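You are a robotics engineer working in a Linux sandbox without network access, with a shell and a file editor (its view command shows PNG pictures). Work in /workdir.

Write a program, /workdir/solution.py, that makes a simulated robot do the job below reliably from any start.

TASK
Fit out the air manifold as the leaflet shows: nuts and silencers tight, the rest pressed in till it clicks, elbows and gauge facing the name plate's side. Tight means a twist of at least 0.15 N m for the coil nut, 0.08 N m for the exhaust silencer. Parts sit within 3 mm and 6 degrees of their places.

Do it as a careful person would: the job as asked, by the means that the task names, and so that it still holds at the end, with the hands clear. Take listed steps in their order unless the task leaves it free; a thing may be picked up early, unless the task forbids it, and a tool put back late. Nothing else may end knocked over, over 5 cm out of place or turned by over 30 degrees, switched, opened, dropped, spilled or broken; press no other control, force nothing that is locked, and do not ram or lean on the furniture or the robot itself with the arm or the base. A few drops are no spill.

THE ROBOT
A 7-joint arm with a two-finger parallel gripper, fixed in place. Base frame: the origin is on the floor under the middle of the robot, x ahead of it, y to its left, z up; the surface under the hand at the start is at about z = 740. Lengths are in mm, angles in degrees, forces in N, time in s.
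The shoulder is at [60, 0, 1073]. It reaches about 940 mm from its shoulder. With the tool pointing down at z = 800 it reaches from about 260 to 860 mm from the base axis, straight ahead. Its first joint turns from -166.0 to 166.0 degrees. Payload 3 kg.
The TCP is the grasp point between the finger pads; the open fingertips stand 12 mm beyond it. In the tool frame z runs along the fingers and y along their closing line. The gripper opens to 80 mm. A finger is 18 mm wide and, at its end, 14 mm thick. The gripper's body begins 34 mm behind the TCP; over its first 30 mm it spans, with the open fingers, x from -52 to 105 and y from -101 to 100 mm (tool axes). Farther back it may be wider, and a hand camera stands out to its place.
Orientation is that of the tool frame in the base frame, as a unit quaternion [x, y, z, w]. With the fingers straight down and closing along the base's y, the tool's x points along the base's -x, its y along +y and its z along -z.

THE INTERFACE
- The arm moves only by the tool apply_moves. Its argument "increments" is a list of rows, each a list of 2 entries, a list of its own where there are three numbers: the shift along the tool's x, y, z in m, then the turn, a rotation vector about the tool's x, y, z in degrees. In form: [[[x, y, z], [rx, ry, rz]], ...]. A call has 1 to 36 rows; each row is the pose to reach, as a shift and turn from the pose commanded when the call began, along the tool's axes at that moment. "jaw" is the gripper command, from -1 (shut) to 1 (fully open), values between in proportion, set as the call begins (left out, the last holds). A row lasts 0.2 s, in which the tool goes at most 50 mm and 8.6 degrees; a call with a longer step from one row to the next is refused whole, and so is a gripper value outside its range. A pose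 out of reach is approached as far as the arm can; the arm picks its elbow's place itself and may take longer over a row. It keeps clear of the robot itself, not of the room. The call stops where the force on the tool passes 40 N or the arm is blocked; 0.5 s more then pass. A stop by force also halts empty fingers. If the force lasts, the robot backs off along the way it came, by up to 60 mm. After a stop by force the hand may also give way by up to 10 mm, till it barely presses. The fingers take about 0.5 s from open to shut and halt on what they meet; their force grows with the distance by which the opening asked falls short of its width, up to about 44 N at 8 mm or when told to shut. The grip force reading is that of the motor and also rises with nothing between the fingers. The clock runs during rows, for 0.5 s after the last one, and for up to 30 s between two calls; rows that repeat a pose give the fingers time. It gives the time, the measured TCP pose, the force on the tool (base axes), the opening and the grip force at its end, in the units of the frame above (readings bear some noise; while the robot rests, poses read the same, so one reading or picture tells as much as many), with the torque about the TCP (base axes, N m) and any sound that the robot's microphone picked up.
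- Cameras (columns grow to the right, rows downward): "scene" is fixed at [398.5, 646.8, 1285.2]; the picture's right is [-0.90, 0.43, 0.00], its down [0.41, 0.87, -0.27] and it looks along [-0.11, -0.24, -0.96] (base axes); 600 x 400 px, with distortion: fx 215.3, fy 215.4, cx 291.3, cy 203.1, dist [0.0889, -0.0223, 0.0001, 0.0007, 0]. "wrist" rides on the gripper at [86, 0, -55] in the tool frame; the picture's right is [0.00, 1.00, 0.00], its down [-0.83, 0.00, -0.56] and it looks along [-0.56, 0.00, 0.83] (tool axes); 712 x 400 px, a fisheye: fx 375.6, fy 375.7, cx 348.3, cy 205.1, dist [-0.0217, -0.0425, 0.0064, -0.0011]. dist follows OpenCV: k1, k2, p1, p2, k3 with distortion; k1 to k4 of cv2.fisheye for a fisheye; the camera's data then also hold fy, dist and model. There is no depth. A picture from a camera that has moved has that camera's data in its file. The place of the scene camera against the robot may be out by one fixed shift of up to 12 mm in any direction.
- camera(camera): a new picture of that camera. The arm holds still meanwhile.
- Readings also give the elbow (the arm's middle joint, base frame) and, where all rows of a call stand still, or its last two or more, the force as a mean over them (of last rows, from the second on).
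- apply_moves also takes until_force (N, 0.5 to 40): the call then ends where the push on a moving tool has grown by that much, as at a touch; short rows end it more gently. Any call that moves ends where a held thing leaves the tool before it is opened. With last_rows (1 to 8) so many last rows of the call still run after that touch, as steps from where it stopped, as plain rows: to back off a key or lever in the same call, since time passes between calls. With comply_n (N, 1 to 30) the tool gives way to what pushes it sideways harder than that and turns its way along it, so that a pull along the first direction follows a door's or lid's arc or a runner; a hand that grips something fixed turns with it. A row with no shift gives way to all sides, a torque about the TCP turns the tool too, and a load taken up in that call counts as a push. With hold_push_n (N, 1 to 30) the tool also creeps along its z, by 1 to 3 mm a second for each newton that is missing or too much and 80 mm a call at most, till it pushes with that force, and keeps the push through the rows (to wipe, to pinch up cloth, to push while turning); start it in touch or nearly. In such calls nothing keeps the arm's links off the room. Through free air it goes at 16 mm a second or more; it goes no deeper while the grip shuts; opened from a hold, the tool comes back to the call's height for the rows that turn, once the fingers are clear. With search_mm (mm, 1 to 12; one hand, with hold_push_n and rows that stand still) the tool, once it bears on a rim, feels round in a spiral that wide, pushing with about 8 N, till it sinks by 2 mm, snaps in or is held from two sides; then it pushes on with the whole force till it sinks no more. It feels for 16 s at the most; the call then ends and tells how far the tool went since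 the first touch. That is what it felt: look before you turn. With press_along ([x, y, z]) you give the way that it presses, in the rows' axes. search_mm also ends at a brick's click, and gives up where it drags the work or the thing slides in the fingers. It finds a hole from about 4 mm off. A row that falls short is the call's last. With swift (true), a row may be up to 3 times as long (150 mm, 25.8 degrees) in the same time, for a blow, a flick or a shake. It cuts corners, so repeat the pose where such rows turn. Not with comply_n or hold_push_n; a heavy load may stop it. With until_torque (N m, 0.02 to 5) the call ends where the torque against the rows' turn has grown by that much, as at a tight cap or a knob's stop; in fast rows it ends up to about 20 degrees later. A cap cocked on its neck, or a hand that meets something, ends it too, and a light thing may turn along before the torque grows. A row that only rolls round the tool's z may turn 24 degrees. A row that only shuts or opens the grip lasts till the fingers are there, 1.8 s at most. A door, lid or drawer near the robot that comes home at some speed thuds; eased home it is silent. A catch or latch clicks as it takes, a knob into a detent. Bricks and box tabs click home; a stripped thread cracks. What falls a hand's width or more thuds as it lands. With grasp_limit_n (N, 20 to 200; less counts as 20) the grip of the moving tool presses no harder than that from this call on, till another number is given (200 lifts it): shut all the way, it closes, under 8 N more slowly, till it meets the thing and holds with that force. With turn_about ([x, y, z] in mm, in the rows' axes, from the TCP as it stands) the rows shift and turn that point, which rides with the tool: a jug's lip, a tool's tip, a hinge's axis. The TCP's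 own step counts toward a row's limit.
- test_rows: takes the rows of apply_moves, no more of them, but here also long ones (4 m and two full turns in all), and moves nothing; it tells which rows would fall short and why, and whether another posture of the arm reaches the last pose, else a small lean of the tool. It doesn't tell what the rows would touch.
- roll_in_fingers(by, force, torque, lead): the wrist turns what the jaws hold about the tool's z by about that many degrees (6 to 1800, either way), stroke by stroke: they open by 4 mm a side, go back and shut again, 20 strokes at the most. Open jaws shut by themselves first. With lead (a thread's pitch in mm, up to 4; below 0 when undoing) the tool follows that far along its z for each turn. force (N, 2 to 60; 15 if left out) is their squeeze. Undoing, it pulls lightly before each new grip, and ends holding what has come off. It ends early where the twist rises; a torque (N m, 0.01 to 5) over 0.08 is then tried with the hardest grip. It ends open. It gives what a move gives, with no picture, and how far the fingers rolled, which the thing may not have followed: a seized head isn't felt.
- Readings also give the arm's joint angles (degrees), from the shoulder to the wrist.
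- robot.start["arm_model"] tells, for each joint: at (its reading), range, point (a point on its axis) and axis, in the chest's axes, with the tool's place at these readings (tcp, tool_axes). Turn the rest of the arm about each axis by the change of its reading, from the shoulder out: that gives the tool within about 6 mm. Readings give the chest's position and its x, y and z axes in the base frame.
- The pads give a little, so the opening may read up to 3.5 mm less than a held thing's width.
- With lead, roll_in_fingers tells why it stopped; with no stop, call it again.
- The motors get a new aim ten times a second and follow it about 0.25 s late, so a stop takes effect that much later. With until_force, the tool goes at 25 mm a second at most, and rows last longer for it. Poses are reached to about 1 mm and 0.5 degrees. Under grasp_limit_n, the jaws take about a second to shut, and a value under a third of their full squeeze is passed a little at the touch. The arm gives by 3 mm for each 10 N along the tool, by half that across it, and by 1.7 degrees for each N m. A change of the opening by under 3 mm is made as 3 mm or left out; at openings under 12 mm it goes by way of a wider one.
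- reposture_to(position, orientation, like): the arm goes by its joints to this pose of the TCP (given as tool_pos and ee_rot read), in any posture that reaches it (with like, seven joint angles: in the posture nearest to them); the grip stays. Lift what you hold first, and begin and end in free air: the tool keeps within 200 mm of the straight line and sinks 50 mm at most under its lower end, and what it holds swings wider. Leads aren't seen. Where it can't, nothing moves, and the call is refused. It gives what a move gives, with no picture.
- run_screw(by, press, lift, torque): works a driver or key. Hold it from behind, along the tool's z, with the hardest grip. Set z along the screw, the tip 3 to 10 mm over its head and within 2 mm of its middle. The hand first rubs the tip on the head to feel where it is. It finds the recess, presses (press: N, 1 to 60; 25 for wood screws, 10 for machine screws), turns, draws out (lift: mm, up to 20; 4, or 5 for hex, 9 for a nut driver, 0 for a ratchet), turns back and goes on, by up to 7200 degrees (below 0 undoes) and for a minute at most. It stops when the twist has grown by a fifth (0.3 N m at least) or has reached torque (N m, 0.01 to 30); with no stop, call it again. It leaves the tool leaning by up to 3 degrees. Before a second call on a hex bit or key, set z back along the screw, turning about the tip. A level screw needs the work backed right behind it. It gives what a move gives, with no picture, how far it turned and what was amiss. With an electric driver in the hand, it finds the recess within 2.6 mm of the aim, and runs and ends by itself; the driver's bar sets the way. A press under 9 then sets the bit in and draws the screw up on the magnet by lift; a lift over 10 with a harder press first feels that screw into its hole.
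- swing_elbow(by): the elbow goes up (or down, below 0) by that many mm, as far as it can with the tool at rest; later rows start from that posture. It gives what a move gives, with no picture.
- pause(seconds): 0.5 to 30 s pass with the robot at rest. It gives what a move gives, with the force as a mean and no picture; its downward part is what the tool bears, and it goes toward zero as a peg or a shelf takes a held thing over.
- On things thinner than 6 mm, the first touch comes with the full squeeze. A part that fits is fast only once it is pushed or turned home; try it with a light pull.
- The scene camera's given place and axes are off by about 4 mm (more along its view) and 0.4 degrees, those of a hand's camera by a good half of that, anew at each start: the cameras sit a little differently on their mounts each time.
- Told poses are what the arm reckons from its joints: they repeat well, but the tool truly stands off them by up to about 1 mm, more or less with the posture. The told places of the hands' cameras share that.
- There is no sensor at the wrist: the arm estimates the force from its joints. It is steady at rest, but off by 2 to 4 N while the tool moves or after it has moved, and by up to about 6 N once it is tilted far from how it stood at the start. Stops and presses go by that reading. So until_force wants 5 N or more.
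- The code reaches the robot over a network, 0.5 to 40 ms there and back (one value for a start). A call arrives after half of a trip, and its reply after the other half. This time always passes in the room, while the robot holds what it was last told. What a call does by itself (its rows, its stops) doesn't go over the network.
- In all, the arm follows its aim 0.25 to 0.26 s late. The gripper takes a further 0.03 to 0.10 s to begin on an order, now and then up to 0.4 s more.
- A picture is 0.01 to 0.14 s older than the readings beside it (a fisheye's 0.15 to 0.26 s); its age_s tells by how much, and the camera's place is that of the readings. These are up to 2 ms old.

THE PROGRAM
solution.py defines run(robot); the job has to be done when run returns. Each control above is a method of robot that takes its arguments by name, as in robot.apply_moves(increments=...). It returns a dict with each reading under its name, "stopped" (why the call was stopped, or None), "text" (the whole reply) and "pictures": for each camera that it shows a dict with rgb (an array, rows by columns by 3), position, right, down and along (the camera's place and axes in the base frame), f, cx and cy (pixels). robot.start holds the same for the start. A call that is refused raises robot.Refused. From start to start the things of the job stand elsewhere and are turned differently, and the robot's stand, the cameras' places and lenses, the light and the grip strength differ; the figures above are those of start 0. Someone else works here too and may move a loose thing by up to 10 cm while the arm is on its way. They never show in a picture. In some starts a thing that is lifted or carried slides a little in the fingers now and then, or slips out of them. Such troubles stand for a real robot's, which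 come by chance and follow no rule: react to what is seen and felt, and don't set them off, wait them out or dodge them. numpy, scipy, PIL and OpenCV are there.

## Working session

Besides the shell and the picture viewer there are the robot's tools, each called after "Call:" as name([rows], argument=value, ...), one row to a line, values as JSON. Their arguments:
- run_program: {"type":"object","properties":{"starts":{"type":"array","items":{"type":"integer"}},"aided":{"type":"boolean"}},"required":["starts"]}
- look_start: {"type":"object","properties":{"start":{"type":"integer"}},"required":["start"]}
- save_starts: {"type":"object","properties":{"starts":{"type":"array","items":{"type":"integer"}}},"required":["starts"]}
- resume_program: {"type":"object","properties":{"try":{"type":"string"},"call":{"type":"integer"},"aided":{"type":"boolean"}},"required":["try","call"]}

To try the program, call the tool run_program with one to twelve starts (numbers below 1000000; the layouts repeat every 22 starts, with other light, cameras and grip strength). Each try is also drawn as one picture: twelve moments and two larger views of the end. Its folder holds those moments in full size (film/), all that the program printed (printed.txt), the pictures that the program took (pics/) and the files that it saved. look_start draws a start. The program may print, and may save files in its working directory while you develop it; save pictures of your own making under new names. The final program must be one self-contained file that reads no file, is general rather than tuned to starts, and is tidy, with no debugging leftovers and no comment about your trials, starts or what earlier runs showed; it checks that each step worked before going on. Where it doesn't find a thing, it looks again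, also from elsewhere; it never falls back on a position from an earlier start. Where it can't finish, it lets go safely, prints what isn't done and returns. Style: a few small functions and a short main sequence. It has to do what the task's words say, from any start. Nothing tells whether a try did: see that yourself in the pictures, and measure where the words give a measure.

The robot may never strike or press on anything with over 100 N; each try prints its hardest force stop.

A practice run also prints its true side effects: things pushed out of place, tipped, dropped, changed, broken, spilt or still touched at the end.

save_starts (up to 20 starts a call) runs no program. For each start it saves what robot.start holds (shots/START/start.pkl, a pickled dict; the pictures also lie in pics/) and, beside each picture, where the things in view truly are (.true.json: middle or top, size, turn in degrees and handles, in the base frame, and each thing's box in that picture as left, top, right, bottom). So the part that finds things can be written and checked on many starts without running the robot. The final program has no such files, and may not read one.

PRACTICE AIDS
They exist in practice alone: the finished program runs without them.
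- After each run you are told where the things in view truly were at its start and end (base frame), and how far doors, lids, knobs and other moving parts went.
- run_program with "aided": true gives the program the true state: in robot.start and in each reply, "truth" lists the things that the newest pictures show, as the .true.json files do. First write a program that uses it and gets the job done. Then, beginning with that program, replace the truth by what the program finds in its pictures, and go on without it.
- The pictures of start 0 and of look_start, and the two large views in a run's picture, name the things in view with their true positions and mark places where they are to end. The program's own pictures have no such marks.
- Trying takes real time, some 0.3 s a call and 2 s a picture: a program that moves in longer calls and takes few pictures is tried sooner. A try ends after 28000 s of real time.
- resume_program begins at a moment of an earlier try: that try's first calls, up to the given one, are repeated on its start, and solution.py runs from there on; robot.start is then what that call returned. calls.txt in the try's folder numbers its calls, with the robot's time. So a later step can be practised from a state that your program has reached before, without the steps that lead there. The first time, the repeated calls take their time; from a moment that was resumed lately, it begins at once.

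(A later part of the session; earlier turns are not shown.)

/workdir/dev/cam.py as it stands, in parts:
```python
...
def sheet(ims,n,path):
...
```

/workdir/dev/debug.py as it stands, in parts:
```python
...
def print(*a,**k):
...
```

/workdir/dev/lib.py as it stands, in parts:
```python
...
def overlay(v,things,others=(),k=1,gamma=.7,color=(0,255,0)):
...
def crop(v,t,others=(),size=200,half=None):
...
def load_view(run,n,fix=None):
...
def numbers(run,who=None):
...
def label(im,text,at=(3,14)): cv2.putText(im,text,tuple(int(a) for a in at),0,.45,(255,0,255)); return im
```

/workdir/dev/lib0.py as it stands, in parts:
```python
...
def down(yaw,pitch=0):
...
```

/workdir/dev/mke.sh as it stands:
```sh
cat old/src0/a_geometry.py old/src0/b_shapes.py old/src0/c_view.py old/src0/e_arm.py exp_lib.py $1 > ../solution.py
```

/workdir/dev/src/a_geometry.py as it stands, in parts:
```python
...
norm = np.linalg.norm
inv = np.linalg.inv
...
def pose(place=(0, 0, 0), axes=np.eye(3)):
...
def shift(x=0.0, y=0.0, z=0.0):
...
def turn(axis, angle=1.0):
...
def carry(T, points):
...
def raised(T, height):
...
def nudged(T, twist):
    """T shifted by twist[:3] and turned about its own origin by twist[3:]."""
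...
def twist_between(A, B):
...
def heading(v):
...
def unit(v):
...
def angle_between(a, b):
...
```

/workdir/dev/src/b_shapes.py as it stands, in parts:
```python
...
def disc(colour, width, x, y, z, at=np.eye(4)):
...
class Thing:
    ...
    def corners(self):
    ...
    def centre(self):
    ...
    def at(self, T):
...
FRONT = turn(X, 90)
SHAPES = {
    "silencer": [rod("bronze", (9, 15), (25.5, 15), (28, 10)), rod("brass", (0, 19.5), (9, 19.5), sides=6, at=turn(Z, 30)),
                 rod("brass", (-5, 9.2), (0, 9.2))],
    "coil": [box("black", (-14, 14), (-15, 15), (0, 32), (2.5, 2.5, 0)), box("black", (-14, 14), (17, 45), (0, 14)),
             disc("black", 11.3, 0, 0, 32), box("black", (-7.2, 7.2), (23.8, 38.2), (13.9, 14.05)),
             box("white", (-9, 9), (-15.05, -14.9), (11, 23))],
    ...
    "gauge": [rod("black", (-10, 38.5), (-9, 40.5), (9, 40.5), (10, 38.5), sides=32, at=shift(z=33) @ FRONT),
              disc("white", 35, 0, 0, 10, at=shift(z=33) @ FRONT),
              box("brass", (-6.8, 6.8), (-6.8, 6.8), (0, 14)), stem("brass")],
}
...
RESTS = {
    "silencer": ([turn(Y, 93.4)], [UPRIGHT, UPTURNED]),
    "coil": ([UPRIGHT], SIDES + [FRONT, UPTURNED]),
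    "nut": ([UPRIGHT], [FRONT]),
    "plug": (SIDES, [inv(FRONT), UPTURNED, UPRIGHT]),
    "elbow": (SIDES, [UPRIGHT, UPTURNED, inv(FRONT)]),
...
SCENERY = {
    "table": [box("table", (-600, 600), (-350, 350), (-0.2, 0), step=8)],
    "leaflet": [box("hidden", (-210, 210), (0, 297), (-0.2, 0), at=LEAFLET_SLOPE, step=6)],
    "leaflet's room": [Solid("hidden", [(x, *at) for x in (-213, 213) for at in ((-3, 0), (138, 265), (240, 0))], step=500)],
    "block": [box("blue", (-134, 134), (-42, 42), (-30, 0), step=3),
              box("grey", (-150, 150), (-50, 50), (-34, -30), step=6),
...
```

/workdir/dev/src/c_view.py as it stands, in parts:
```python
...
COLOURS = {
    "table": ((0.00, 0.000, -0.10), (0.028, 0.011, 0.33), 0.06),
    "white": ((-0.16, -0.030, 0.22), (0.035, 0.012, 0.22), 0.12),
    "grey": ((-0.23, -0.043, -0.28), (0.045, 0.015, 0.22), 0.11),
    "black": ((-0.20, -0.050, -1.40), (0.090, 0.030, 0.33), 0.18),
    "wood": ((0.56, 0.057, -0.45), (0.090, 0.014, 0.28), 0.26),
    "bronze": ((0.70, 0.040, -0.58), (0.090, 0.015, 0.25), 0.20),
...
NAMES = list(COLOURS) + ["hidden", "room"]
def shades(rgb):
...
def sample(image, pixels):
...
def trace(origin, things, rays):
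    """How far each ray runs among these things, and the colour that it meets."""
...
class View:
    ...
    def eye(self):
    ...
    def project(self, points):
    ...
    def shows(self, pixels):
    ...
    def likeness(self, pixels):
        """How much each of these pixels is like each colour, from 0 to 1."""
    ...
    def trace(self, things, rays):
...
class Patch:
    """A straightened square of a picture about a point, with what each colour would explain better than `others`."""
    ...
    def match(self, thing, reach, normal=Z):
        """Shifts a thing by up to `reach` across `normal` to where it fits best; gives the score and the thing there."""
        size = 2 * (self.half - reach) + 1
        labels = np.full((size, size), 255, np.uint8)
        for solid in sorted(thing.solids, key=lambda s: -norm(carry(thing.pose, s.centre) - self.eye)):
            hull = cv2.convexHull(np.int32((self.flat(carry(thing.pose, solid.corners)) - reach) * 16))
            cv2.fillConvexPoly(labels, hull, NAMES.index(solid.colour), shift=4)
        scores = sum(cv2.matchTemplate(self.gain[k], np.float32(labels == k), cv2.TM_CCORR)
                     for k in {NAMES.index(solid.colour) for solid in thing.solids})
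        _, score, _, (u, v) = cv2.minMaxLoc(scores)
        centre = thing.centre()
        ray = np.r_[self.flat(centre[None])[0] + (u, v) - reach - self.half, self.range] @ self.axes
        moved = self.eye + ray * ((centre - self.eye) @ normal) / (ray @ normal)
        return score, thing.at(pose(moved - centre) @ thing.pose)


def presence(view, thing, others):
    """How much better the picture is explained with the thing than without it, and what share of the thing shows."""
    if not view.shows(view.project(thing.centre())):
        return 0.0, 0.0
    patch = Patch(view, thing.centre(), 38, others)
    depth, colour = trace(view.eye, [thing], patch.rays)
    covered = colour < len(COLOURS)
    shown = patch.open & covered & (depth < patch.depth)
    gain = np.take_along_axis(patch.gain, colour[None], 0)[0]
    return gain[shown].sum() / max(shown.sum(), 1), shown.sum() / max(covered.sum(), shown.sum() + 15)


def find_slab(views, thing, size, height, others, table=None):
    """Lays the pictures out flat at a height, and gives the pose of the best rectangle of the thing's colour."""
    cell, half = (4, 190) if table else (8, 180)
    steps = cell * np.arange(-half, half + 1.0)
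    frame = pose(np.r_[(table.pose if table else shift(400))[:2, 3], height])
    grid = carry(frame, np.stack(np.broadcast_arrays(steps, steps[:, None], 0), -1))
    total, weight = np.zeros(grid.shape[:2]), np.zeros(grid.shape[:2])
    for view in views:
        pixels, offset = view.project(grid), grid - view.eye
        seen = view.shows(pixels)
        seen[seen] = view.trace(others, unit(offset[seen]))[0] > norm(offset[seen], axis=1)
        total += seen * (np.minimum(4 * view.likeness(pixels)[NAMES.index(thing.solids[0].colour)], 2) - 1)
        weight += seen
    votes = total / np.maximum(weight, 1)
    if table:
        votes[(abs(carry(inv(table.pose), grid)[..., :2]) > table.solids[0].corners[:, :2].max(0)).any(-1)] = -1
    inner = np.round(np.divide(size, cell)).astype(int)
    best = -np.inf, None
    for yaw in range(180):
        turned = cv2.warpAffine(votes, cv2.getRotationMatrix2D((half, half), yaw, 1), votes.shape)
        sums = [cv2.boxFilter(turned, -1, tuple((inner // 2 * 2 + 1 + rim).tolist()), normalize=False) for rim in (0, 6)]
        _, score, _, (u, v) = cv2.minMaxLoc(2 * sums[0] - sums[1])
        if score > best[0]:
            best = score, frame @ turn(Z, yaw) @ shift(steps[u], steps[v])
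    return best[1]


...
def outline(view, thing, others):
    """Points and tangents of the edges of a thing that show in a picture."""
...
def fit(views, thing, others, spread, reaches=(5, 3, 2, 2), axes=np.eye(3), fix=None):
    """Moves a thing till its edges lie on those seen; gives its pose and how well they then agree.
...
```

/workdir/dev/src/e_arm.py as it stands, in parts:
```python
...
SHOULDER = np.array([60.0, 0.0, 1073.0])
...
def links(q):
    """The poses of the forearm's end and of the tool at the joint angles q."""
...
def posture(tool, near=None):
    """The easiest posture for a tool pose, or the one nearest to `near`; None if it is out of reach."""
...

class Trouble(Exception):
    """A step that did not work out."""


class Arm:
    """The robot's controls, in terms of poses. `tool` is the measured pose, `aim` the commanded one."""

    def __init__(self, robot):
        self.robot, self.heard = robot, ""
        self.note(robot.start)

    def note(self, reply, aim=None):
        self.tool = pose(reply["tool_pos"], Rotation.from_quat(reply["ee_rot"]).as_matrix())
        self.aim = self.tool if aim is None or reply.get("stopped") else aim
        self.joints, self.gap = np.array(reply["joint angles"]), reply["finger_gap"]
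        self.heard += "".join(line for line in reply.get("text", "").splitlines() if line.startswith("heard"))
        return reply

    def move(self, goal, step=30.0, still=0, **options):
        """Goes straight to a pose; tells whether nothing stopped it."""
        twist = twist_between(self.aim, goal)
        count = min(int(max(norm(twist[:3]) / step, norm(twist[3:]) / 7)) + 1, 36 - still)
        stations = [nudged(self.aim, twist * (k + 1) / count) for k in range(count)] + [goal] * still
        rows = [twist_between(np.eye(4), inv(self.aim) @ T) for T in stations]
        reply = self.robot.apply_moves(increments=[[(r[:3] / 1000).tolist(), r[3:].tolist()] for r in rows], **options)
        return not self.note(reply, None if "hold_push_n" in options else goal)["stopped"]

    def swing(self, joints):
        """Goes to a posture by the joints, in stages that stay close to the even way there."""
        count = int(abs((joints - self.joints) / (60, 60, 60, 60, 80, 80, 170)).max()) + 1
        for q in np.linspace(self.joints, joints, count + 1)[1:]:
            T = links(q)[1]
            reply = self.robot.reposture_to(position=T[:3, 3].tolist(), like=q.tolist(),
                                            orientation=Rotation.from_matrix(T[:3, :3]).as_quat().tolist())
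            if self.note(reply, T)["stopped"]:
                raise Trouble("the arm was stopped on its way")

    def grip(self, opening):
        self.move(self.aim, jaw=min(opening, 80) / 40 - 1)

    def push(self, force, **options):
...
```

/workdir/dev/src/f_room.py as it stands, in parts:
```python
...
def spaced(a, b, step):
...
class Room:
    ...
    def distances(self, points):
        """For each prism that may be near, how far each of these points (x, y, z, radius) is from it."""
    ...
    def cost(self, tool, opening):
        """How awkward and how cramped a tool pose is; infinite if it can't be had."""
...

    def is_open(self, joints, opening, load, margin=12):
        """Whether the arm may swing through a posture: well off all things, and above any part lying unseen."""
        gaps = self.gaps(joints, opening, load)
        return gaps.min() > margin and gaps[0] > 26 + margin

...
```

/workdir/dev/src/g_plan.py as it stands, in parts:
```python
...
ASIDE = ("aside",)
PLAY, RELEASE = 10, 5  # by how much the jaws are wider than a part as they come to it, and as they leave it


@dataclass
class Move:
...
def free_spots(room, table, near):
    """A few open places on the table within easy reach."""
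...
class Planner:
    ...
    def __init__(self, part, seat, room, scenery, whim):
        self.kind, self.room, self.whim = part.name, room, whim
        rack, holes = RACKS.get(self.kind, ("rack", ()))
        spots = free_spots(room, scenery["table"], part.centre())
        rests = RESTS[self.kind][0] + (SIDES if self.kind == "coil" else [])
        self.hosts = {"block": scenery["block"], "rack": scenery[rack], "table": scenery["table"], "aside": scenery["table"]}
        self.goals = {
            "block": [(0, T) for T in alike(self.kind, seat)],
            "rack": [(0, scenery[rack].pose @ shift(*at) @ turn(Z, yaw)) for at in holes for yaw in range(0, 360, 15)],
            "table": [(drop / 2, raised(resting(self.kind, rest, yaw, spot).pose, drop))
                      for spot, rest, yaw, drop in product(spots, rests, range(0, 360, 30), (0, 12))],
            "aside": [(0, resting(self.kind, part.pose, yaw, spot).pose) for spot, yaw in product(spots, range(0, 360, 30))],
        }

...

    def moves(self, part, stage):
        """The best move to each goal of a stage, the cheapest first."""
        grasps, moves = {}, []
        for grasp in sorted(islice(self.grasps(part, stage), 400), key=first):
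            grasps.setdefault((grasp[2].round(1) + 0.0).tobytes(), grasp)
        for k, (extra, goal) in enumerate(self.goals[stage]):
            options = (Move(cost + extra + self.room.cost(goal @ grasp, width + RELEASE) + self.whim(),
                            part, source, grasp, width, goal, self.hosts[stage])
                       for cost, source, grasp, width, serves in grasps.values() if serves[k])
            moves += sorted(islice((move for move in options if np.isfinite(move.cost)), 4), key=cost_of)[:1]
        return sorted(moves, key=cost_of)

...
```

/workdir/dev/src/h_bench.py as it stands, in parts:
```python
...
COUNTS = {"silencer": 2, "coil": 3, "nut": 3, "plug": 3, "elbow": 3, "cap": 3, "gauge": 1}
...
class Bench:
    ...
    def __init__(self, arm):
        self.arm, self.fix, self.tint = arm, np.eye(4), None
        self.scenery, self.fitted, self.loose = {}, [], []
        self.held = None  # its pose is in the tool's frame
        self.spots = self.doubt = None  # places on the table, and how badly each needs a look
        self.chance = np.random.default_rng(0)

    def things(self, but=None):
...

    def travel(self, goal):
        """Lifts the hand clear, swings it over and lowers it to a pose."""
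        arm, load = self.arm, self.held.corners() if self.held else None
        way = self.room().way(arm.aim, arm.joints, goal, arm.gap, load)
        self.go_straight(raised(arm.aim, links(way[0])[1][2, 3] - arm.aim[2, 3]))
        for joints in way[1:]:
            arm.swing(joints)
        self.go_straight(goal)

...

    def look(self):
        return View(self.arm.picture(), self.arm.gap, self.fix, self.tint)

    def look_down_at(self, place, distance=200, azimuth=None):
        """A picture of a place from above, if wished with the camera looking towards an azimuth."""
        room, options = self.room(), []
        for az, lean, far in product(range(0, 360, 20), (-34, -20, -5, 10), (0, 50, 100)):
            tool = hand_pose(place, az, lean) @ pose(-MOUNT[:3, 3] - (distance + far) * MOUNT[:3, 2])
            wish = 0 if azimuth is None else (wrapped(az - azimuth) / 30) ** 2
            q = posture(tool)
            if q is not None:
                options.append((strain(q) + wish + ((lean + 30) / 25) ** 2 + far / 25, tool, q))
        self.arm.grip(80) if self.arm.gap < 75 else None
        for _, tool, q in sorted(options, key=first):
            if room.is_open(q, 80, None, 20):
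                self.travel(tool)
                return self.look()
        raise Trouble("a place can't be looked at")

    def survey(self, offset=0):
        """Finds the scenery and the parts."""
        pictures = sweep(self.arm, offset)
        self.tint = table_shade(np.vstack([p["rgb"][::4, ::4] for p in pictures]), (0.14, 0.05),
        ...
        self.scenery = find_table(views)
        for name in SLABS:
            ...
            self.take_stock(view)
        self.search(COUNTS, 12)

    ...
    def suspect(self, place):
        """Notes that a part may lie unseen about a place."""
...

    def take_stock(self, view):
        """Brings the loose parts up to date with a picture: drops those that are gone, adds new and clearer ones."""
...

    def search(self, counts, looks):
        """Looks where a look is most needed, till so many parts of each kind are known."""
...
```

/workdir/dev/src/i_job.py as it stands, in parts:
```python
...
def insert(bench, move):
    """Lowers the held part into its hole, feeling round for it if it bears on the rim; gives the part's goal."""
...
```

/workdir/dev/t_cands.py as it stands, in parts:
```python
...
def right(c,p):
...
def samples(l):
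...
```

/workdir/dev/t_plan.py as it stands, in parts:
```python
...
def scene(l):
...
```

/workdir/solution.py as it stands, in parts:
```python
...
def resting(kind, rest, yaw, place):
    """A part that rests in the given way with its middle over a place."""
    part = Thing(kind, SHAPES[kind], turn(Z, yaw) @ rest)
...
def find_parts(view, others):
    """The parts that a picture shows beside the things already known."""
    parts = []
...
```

View /tmp/a.png

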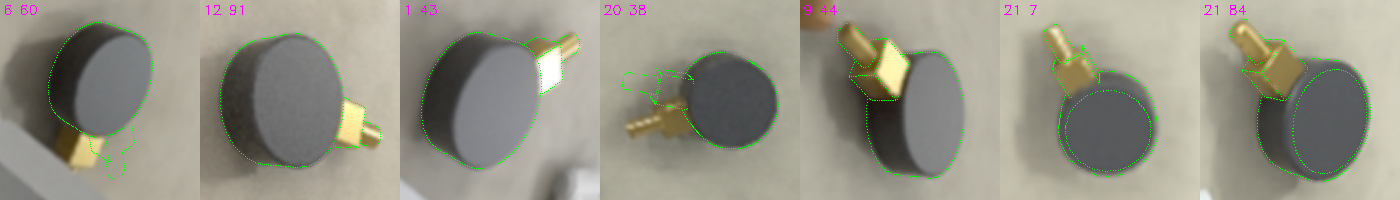

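```bash
cd /workdir/dev && python - <<'E'
s=open('src/c_view.py').read()
s=s.replace('''    "wood": ((0.56''','''    "gloss": ((-0.21, -0.047, -0.95), (0.080, 0.025, 0.60), 0.15),
    "wood": ((0.56''')
old=s[s.index('def presence(view'):s.index('def find_slab')]
s=s.replace(old,'''    def presence(self, thing):
        """How much better a thing explains the pixels that it covers, what share of it shows, and how large an area."""
        depth, colour = trace(self.eye, [thing], self.rays)
        covered = colour < len(COLOURS)
        shown = self.open & covered & (depth < self.depth)
        gain, area = np.take_along_axis(self.gain, colour[None], 0)[0], shown.sum()
        return gain[shown].sum() / max(area, 1), area / max(covered.sum(), area + 15), area


def presence(view, thing, others):
    """How much better a picture is explained with a thing than without it, and what share of the thing shows."""
    if not view.shows(view.project(thing.centre())):
        return 0.0, 0.0
    return Patch(view, thing.centre(), 38, others).presence(thing)[:2]


''').replace('''        return score, thing.at(pose(moved - centre) @ thing.pose)


    def presence''','''        return score, thing.at(pose(moved - centre) @ thing.pose)

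    def presence''')
open('src/c_view.py','w').write(s)
s=open('src/b_shapes.py').read()
s=s.replace('''              disc("white", 35, 0, 0, 10, at=shift(z=33) @ FRONT),
''','''              disc("white", 35, 0, 0, 10, at=shift(z=33) @ FRONT), disc("gloss", 38.5, 0, 0, 10, at=shift(z=33) @ inv(FRONT)),
''')
open('src/b_shapes.py','w').write(s)
E
cat > src/d_parts.py <<'E'
# ---------------------------------------------------------------- finding the parts

def resting(kind, rest, yaw, place):
    """A part that rests in the given way with its middle over a place."""
    part = Thing(kind, SHAPES[kind], turn(Z, yaw) @ rest)
    return part.at(pose(place - np.r_[part.centre()[:2], part.corners()[:, 2].min()]) @ part.pose)


def blobs(view, others):
    """Patches of the parts' colours that nothing known explains: the area, and the place on the floor beneath."""
    pixels = view.pixels(2)
    rays, alike = view.rays(pixels), view.likeness(pixels)
    depth, colour = view.trace([thing for thing in others if thing.name in SCENERY], rays)
    bare = np.isinf(view.trace([thing for thing in others if thing.name in SHAPES], rays)[0])
    depth, rim = np.minimum(depth, 2000), np.ones((5, 5))
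    usable = cv2.erode(np.uint8(view.shows(pixels) & bare & (colour < len(COLOURS)) & (depth < 520)), rim) > 0
    expected = np.max([alike[k] * cv2.dilate(np.uint8(colour == k), rim) for k in range(len(COLOURS))], 0)
    for name in ("black", "white", "grey", "brass", "bronze", "red"):
        _, labels = cv2.connectedComponents(np.uint8(usable & (alike[NAMES.index(name)] - expected > 0.3)))
        areas = np.bincount(labels.ravel(), (depth.ravel() * 2 / view.focal[0]) ** 2)
        for k in np.flatnonzero(areas[1:] > 90) + 1:
            blob = labels == k
            floor, ray = view.eye[2] + np.median(depth[blob] * rays[blob, 2]), rays[blob].mean(0)
            if ray[2] < -0.35:
                yield areas[k], np.r_[(view.eye + ray * (floor + 12 - view.eye[2]) / ray[2])[:2], floor]


def guesses(patch, place):
    """The likeliest parts and ways of resting near a place, by their colours alone, each with a weight."""
    found = []
    for kind, (usual, rare) in RESTS.items():
        for weight, rest in [(1.0, rest) for rest in usual] + [(0.9, rest) for rest in rare]:
            scores = np.array([patch.match(resting(kind, rest, yaw, place), 16)[0] for yaw in range(0, 360, 30)])
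            peaks = np.flatnonzero((scores >= np.roll(scores, 1)) & (scores >= np.roll(scores, -1)))
            found += [(scores[k] * weight, weight, kind, rest, 30 * k) for k in peaks[np.argsort(-scores[peaks])][:4]]
    for _, weight, kind, rest, yaw in sorted(found, key=first, reverse=True)[:10]:
        yield weight, max((patch.match(resting(kind, rest, yaw + by, place), 16) for by in range(-18, 19, 6)), key=first)[1]


def blur_of(view, part, share):
    return max(norm(part.centre() - view.eye), 200) / max(share, 0.01) ** 2


def make_out(view, place, others, known=None):
    """The part near a place that colours and edges bear out best, if any; a part known to be there counts for more."""
    patch, verdicts = Patch(view, place + 12 * Z, 50, others), []
    favoured = [(1 + 50 / max(known.blur, 200), known)] if known and np.isfinite(known.blur) else []
    for weight, part in [*favoured, *guesses(patch, place)]:
        spread = (1, 1, 1, 2, 2, 6) if part is known and not part.blur else (2, 2, 0.01, 0.01, 0.01, 6)
        T, agreement = fit([view], part, others, spread, (6, 4, 2, 2))
        gain, share, area = patch.presence(part.at(T))
        edges = len(outline(view, part.at(T), others)[0]) * (agreement - 0.3)
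        verdicts.append((weight * (gain * area + 8 * edges), part, T, gain, share))
    _, part, T, gain, share = max(verdicts, key=first)
    if gain < (0.15 if part is known else 0.35) or share < 0.5:
        return None
    part.pose, part.blur = T, min(part.blur if part is known else np.inf, blur_of(view, part, share))
    return part


def find_parts(view, others):
    """The parts that a picture shows beside the things already known."""
    parts = []
    for _, place in sorted(blobs(view, others), key=first, reverse=True):
        if np.isinf(view.trace(parts, unit(place + 12 * Z - view.eye))[0]):
            parts += filter(None, [make_out(view, place, others + parts)])
    return parts


E
cat > t_mo.py <<'E'
from t_cands import *
bad=0;N=0;t0=time.process_time(); rng=np.random.default_rng(1)
for l in map(int,sys.argv[1:]):
    for key,v,p,o in samples(l):
        if p.name!='gauge' and rng.random()>.3: continue
        q=make_out(v,np.r_[p.centre()[:2],740],o); N+=1
        if q is None or not right(dict(kind=q.name,pose=q.pose),p): bad+=1; print(key[:2],round(key[2]),p.name,p.pose[2,:3].round(),q and (q.name,q.pose[2,:3].round()),flush=True)
print(bad,N,(time.process_time()-t0)/N)
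E
export OMP_NUM_THREADS=1 OPENBLAS_NUM_THREADS=1
(timeout 560 python t_mo.py 0 2 4 6 8 10 12 14 16 18 20 &  timeout 560 python t_mo.py 1 3 5 7 9 11 13 15 17 19 21; wait)
```

```text
(6, 60) 331 gauge [0. 1. 0.] ('gauge', array([-0.,  1.,  0.]))
(8, 7) 357 gauge [-0. -1. -0.] None
(8, 59) 317 gauge [-0. -1. -0.] None
(8, 101) 203 gauge [-0. -1. -0.] None
(8, 111) 286 gauge [-0. -1. -0.] None
(20, 38) 369 gauge [-0.  1. -0.] ('gauge', array([-0.,  1.,  0.]))
(21, 7) 372 gauge [-0. -1. -0.] ('gauge', array([-0.,  1.,  0.]))
6 171 0.8250952790584795
(21, 84) 248 gauge [-0. -1. -0.] ('gauge', array([0., 1., 0.]))
(21, 87) 283 gauge [-0. -1. -0.] ('gauge', array([0., 1., 0.]))
3 176 0.8348653834374999
```

```bash
cd /workdir/dev && cat > /tmp/q.py <<'E'
import sys; sys.path.insert(0,'/workdir/dev')
from t_cands import *
b,st=scene(8); g=[p for p in b.loose if p.name=='gauge'][0]; print(g.centre(),g.blur,[(n,T[:3,3],bl) for n,T,bl in st['loose'] if n=='gauge'])
ims=[label(overlay(load_view('015_start52',n,(st['fix'],st['tint']))[0],[g],b.things()),str(n)) for n in (59,101)]
sheet(ims,2,'/tmp/a.png')
E
python /tmp/q.py
```

```text
[137.  419.1 750. ] 250 [('gauge', array([156.4, 416. , 750. ]), np.float64(266.52417162509744))]
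```

View /tmp/a.png

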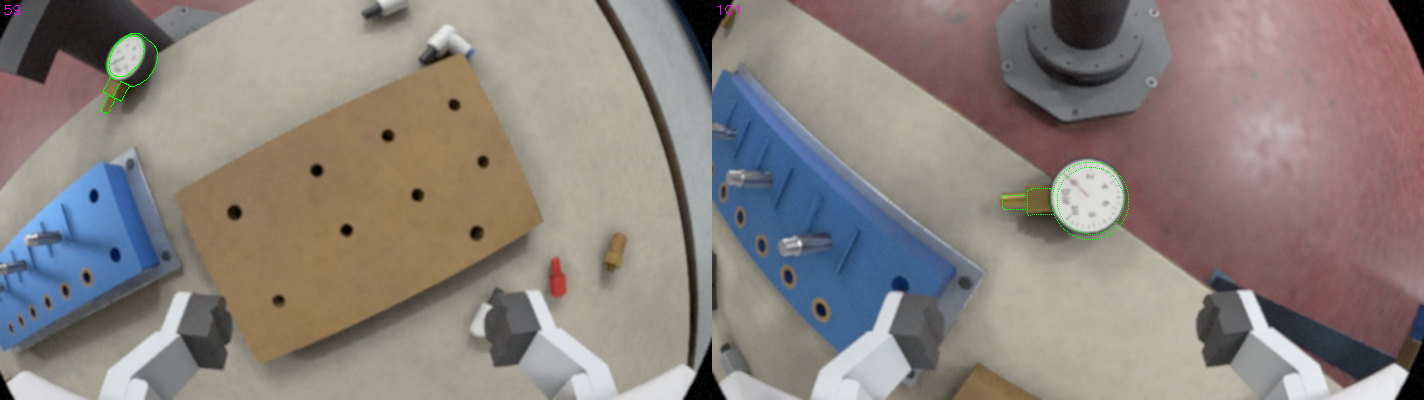

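```bash
cd /workdir/dev && cat > /tmp/q.py <<'E'
import sys; sys.path.insert(0,'/workdir/dev')
from t_cands import *
np.set_printoptions(precision=2)
b,st=scene(8); g=[p for p in b.loose if p.name=='gauge'][0]; o=b.things(g); ims=[]; vs=[]
for n in (7,59,101,111):
    v=load_view('015_start52',n,(st['fix'],st['tint']))[0]; place=np.r_[g.centre()[:2],740]; vs.append(v)
    patch=Patch(v,place+12*Z,50,o); out=[]
    for w,p in guesses(patch,place):
        T,a=fit([v],p,o,(2,2,.01,.01,.01,6),(6,4,2,2)); gain,share,area=patch.presence(p.at(T)); e=len(outline(v,p.at(T),o)[0])
        out.append((round(w*(gain*area+8*e*(a-.3))),p.name,int(T[2,1].round()),round(float(gain),2),round(float(a),2),p.at(T)))
    out.sort(key=first,reverse=True); print(n,[x[:5] for x in out[:3]])
    px=v.project(carry(out[0][5].pose,[(0,-10,33),(5,-10,38),(-5,-10,30)])); print(shades(sample(v.rgb,px[None]))[0]-v.shade)
    ims.append(crop(v,out[0][5],o,260))
T,a=fit(vs,g,o,(3,3,3,5,5,5),(8,5,3,2)); print(twist_between(g.pose,T),a)
ims+=[crop(v,g.at(T),o,260) for v in vs]
sheet(ims,4,'/tmp/a.png')
E
python /tmp/q.py
```

```text
7 [(1012, 'gauge', 1, 0.29, 0.46), (845, 'gauge', -1, 0.44, 0.34), (217, 'elbow', 0, 0.55, 0.22)]
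[[-0.1  -0.05  0.39]
 [-0.14 -0.03  0.49]
 [-0.14 -0.03  0.47]]
59 [(1430, 'gauge', 1, 0.26, 0.57), (809, 'gauge', -1, 0.36, 0.35), (189, 'gauge', -1, 0.2, 0.26)]
[[-0.14 -0.03  0.35]
 [-0.13 -0.03  0.32]
 [-0.1  -0.01 -1.32]]
101 [(645, 'gauge', 1, 0.3, 0.36), (629, 'gauge', -1, 0.39, 0.29), (154, 'elbow', 0, 0.7, 0.15)]
[[-0.11 -0.04  0.42]
 [-0.14 -0.03  0.48]
 [-0.13 -0.03  0.47]]
111 [(1254, 'gauge', 1, 0.26, 0.53), (805, 'gauge', -1, 0.35, 0.36), (101, 'elbow', 0, 0.45, 0.19)]
[[-0.15 -0.05 -0.17]
 [-0.16 -0.04 -0.19]
 [-0.16 -0.04 -1.33]]
[ 0.83 -1.63 -2.17 -2.65  2.14 -0.31] 0.31440721288592216
```

View /tmp/a.png

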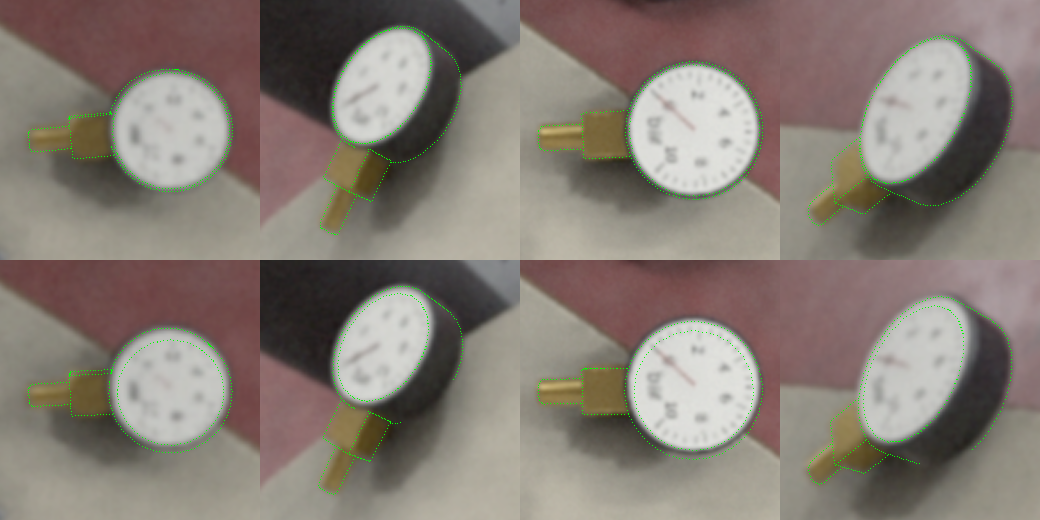

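```bash
cd /workdir/dev && sed -i 's/disc("white", 35, 0, 0, 10, at=shift(z=33) @ FRONT), disc("gloss", 38.5,/disc("white", 38, 0, 0, 10, at=shift(z=33) @ FRONT), disc("gloss", 38,/' src/b_shapes.py && cat > /tmp/q.py <<'E'
import sys; sys.path.insert(0,'/workdir/dev')
from t_cands import *
def rough(view,g):
    steps=np.arange(-11,12.); side=np.sign(carry(inv(g.pose),view.eye)[1])
    face=carry(g.pose,np.stack(np.broadcast_arrays(steps,10*side,33+steps[:,None]),-1))
    grey=sample(view.rgb,view.project(face)).mean(-1); d=grey-cv2.GaussianBlur(grey,(0,0),2.5)
    return abs(d).mean(),np.median(abs(d)),grey.mean()
R=[]
for l in range(22):
    b,st=scene(l); g=[p for p in b.loose if p.name=='gauge'][0]; o=b.things(g); run={12:'015_start56'}.get(l, f'015_start{44+l}' if l<11 else f'014_start{22+l}')
    for n in numbers(run):
        try: v=load_view(run,n,(st['fix'],st['tint']))[0]
        except Exception: continue
        r=norm(g.centre()-v.eye)
        if r<520 and presence(v,g,o)[1]>.8:
            T,a=fit([v],g,o,(2,2,.01,.01,.01,6),(6,4,2,2)); R.append((l==8,l,n,round(r),round(angle_between(v.eye-g.centre(),Z)),*np.round(rough(v,g.at(T)),1).tolist()))
print([r for r in R if r[0]]); print(len(R),sorted([r for r in R if not r[0]],key=lambda r:-r[5])[:8])
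E
python /tmp/q.py
```

```text
[(True, 8, 4, 417, 31, 5.3, 4.4, 174.9), (True, 8, 7, 357, 5, 5.9, 4.8, 160.8), (True, 8, 10, 431, 34, 5.0, 4.2, 180.6), (True, 8, 56, 279, 45, 6.7, 4.8, 185.7), (True, 8, 59, 317, 40, 7.0, 5.4, 179.0), (True, 8, 71, 262, 27, 8.2, 6.2, 180.7), (True, 8, 101, 203, 1, 10.5, 7.5, 192.5), (True, 8, 111, 286, 46, 6.4, 5.0, 166.2)]
122 [(False, 12, 91, 250, 39, 1.0, 0.8, 78.4), (False, 12, 97, 198, 0, 1.0, 0.8, 37.3), (False, 12, 100, 221, 28, 1.0, 0.8, 42.5), (False, 14, 71, 226, 30, 1.0, 0.9, 40.6), (False, 14, 74, 223, 28, 1.0, 0.9, 47.7), (False, 16, 43, 225, 29, 1.0, 0.9, 30.1), (False, 16, 46, 250, 39, 1.0, 0.8, 32.9), (False, 7, 80, 200, 0, 0.9, 0.8, 31.9)]
```

```bash
cd /workdir/dev && cp -r src /tmp/src_ctx6 && python - <<'E'
def edit(f,*pairs):
    s=open('src/'+f).read()
    for a,b in pairs:
        if isinstance(a,tuple): a=s[s.index(a[0]):s.index(a[1]) if a[1] else None]
        assert s.count(a)==1,(f,a)
        s=s.replace(a,b)
    open('src/'+f,'w').write(s)
open('ed.py','w').write('''def edit(f,*pairs):
    s=open('/workdir/dev/src/'+f).read()
    for a,b in pairs:
        if isinstance(a,tuple):
            i=s.index(a[0]); a=s[i:s.index(a[1],i) if a[1] else None]
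        assert s.count(a)==1,(f,a)
        s=s.replace(a,b)
    open('/workdir/dev/src/'+f,'w').write(s)
''')
edit('d_parts.py',
('def blur_of','''def wrong_face(view, gauge):
    """Whether a gauge turns its other face to the camera: the dial bears print, the back may be as light but is blank."""
    towards, steps = unit(carry(inv(gauge.pose), view.eye) - 33 * Z)[1], np.arange(-11, 12.0)
    face = np.stack(np.broadcast_arrays(steps, 10 * np.sign(towards), 33 + steps[:, None]), -1)
    grey = sample(view.rgb, view.project(carry(gauge.pose, face))).mean(-1)
    printed = np.median(abs(grey - cv2.GaussianBlur(grey, (0, 0), 2.5))) > 2.2
    return abs(towards) > 0.4 and printed == (towards > 0)


def blur_of'''),
('''        verdicts.append((weight * (gain * area + 8 * edges), part, T, gain, share))
''','''        if part.name == "gauge" and wrong_face(view, part.at(T)):
            weight /= 2
        verdicts.append((weight * (gain * area + 8 * edges), part, T, gain, share))
'''))
edit('e_arm.py',
(('\n\n\nclass Trouble',None),'''

class Trouble(Exception):
    """A step that did not work out."""


class Arm:
    """The robot's controls, in terms of poses. `tool` is the measured pose, `aim` the commanded one."""

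    def __init__(self, robot):
        self.robot, self.heard = robot, ""
        self.held = None  # a part, with its pose in the tool's frame
        self.note(robot.start)

    def note(self, reply, aim=None):
        self.tool = pose(reply["tool_pos"], Rotation.from_quat(reply["ee_rot"]).as_matrix())
        followed = aim is not None and not reply.get("stopped") and norm(twist_between(aim, self.tool)) < 2.5
        self.aim = aim if followed else self.tool
        self.joints, self.gap = np.array(reply["joint angles"]), reply["finger_gap"]
        self.heard += "".join(line for line in reply.get("text", "").splitlines() if line.startswith("heard"))
        if self.held and self.gap < 4:
            raise Trouble(f"the {self.held.name} slipped out of the fingers")
        return reply

    def move(self, goal, step=30.0, still=0, **options):
        """Goes straight to a pose; tells whether nothing stopped it."""
        twist = twist_between(self.aim, goal)
        count = min(int(max(norm(twist[:3]) / step, norm(twist[3:]) / 8)) + 1, 36 - still)
        stations = [nudged(self.aim, twist * (k + 1) / count) for k in range(count)] + [goal] * still
        rows = [twist_between(np.eye(4), inv(self.aim) @ T) for T in stations]
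        reply = self.robot.apply_moves(increments=[[(r[:3] / 1000).tolist(), r[3:].tolist()] for r in rows], **options)
        return not self.note(reply, None if "hold_push_n" in options else goal)["stopped"]

    def swing(self, joints):
        """Goes to a posture by the joints, in stages that stay close to the even way there."""
        count = int(abs((joints - self.joints) / (60, 60, 60, 60, 80, 80, 170)).max()) + 1
        for q in np.linspace(self.joints, joints, count + 1)[1:]:
            T = links(q)[1]
            reply = self.robot.reposture_to(position=T[:3, 3].tolist(), like=q.tolist(),
                                            orientation=Rotation.from_matrix(T[:3, :3]).as_quat().tolist())
            if self.note(reply, T)["stopped"]:
                raise Trouble("the arm was stopped on its way")

    def grip(self, opening):
        self.move(self.aim, jaw=min(opening, 80) / 40 - 1)

    def push(self, force, **options):
        """Presses straight down."""
        self.move(self.aim, still=7, hold_push_n=force, press_along=(-self.aim[2, :3]).tolist(), **options)

    def picture(self):
        self.note(self.robot.pause(seconds=0.5), self.aim)
        return self.robot.camera(camera="wrist")["pictures"]["wrist"]


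'''))
edit('f_room.py',
(('    def is_open',None),'''    def is_open(self, joints, opening, load=None, margin=15):
        """Whether the arm may swing through a posture: well off all things, and above any part lying unseen."""
        gaps = self.gaps(joints, opening, load)
        return gaps.min() > margin and gaps[0] > 23 + margin

    def open_above(self, joints, level, opening, load=None):
        """The lowest open posture with the tool straight above where it is at these joint angles, from a level on."""
        tool = links(joints)[1]
        for rise in np.arange(max(level - tool[2, 3], 0), 400, 10):
            q = joints if rise < 5 else posture(raised(tool, rise), joints)
            if q is not None and self.is_open(q, opening, load, 15 if rise < 5 else 20):
                return q
        raise Trouble("there is no room above the hand")

    def way(self, joints, goal, opening, load):
        """Postures to swing through from above the arm's place to above another posture, as low as is safe."""
        for retract, level in product((False, True), (0, 850, 890, 940)):
            ends = [self.open_above(q, level, opening, load) for q in (joints, goal)]
            homes = [np.r_[heading(links(q)[1][:3, 3] - SHOULDER), 0, 0, 128, 0, 52, q[6]] for q in ends]
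            way = [ends[0], *(homes if retract else ()), ends[1]]
            if all(self.is_open(q, opening, load) for a, b in zip(way, way[1:]) for q in spaced(a, b, 2)):
                return way
        raise Trouble("there is no free way for the arm")


'''))
edit('g_plan.py',
('''PLAY, RELEASE = 10, 5  # by how much the jaws are wider than a part as they come to it, and as they leave it
''','''PLAY, RELEASE = 10, 5  # by how much the jaws are wider than a part as they come to it, and as they leave it
TWISTS = {"silencer": 0.12, "nut": 0.22}  # in N m, half as much again as is asked for
STROKE = 80
'''),
('''        spots = free_spots(room, scenery["table"], part.centre())
        rests =''','''        holes = [T for T in (scenery[rack].pose @ shift(*at) for at in holes)
                 if room.distances(np.array([[*T[:3, 3] + 20 * Z, 0]])).min() > 12]
        spots = free_spots(room, scenery["table"], part.centre())
        rests ='''),
('''[(0, scenery[rack].pose @ shift(*at) @ turn(Z, yaw)) for at in holes for yaw''','''[(0, T @ turn(Z, yaw)) for T in holes for yaw'''),
('''    def moves(self''','''    def placing(self, tool, width, stage):
        """The cost of setting the part down from a tool pose, and of turning it there if it is screwed."""
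        if stage == "block" and self.kind in TWISTS:
            return max(self.room.cost(tool @ turn(Z, angle), width + PLAY) for angle in range(-20, STROKE + 21, 20))
        return self.room.cost(tool, width + RELEASE)

    def moves(self'''),
('self.room.cost(goal @ grasp, width + RELEASE) + self.whim()','self.placing(goal @ grasp, width, stage) + self.whim()'))
edit('h_bench.py',
('''        self.held = None  # its pose is in the tool's frame
''',''),
(('    def travel(','    def look(self'),'''    def travel(self, goal, opening=None):
        """Lifts the hand clear, sets the jaws, swings it over and lowers it to a pose."""
        arm, room, joints = self.arm, self.room(), posture(goal)
        if joints is None:
            raise Trouble("a place is out of reach")
        for _ in range(6):
            way = room.way(arm.joints, joints, opening or arm.gap, arm.held and arm.held.corners())
            if way[0] is arm.joints:
                break
            self.go_straight(raised(arm.aim, links(way[0])[1][2, 3] - arm.aim[2, 3]), step=20)
        if opening and abs(opening - arm.gap) > 3:
            arm.grip(opening)
        for joints in way[1:]:
            arm.swing(joints)
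        self.go_straight(goal, step=10, until_force=10)

    def go_straight(self, goal, **options):
        if norm(twist_between(self.arm.aim, goal)) > 1 and not self.arm.move(goal, **options):
            raise Trouble("the hand met something")

'''),
('''        self.arm.grip(80) if self.arm.gap < 75 else None
''',''),
('''            if room.is_open(q, 80, None, 20):
                self.travel(tool)
''','''            if room.is_open(q, 80, margin=22):
                self.travel(tool, 80)
'''),
('self.search(COUNTS, 12)','self.search(COUNTS, 12)'),
(('    def take_stock','    def search'),'''    def take_stock(self, view, target=None):
        """Brings the loose parts up to date with a picture: drops those that are gone, adds new and clearer ones."""
        for part in list(self.loose):
            gain, share = presence(view, part, self.things(part))
            blur = blur_of(view, part, share)
            if part is target or share > 0.6 and (blur < 0.8 * part.blur or blur < 450 and gain < 0.4):
                self.loose.remove(part)
                floor = part.centre() - Z * trace(part.centre(), [*self.scenery.values()], -Z)[0].clip(0, 100)
                self.loose += filter(None, [make_out(view, floor, self.things(), part)])
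                if part not in self.loose:
                    self.suspect(floor)
        self.loose += find_parts(view, self.things())
        ranges = norm(self.spots - view.eye, axis=1)
        seen = view.shows(view.project(self.spots))
        seen &= view.trace(self.things(), (self.spots - view.eye) / ranges[:, None])[0] > ranges - 45
        self.doubt[seen] = np.minimum(self.doubt, (ranges / 550) ** 2)[seen]

'''))
E
grep -n "def search" -A14 src/h_bench.py
```

```text
158:    def search(self, counts, looks):
159-        """Looks where a look is most needed, till so many parts of each kind are known."""
160-        for _ in range(looks):
161-            if all(sum(part.name == kind for part in self.loose) >= count for kind, count in counts.items()):
162-                return
163-            nearness = np.exp(-(norm(self.spots[:, None] - self.spots, axis=2) / 70) ** 2)
164-            k = np.argmax(nearness @ self.doubt ** 2)
165-            self.doubt = self.doubt * (1 - 0.8 * nearness[k]) + 0.02
166-            self.take_stock(self.look_down_at(self.spots[k], 230, self.chance.uniform(0, 360)))
167-
168-
```

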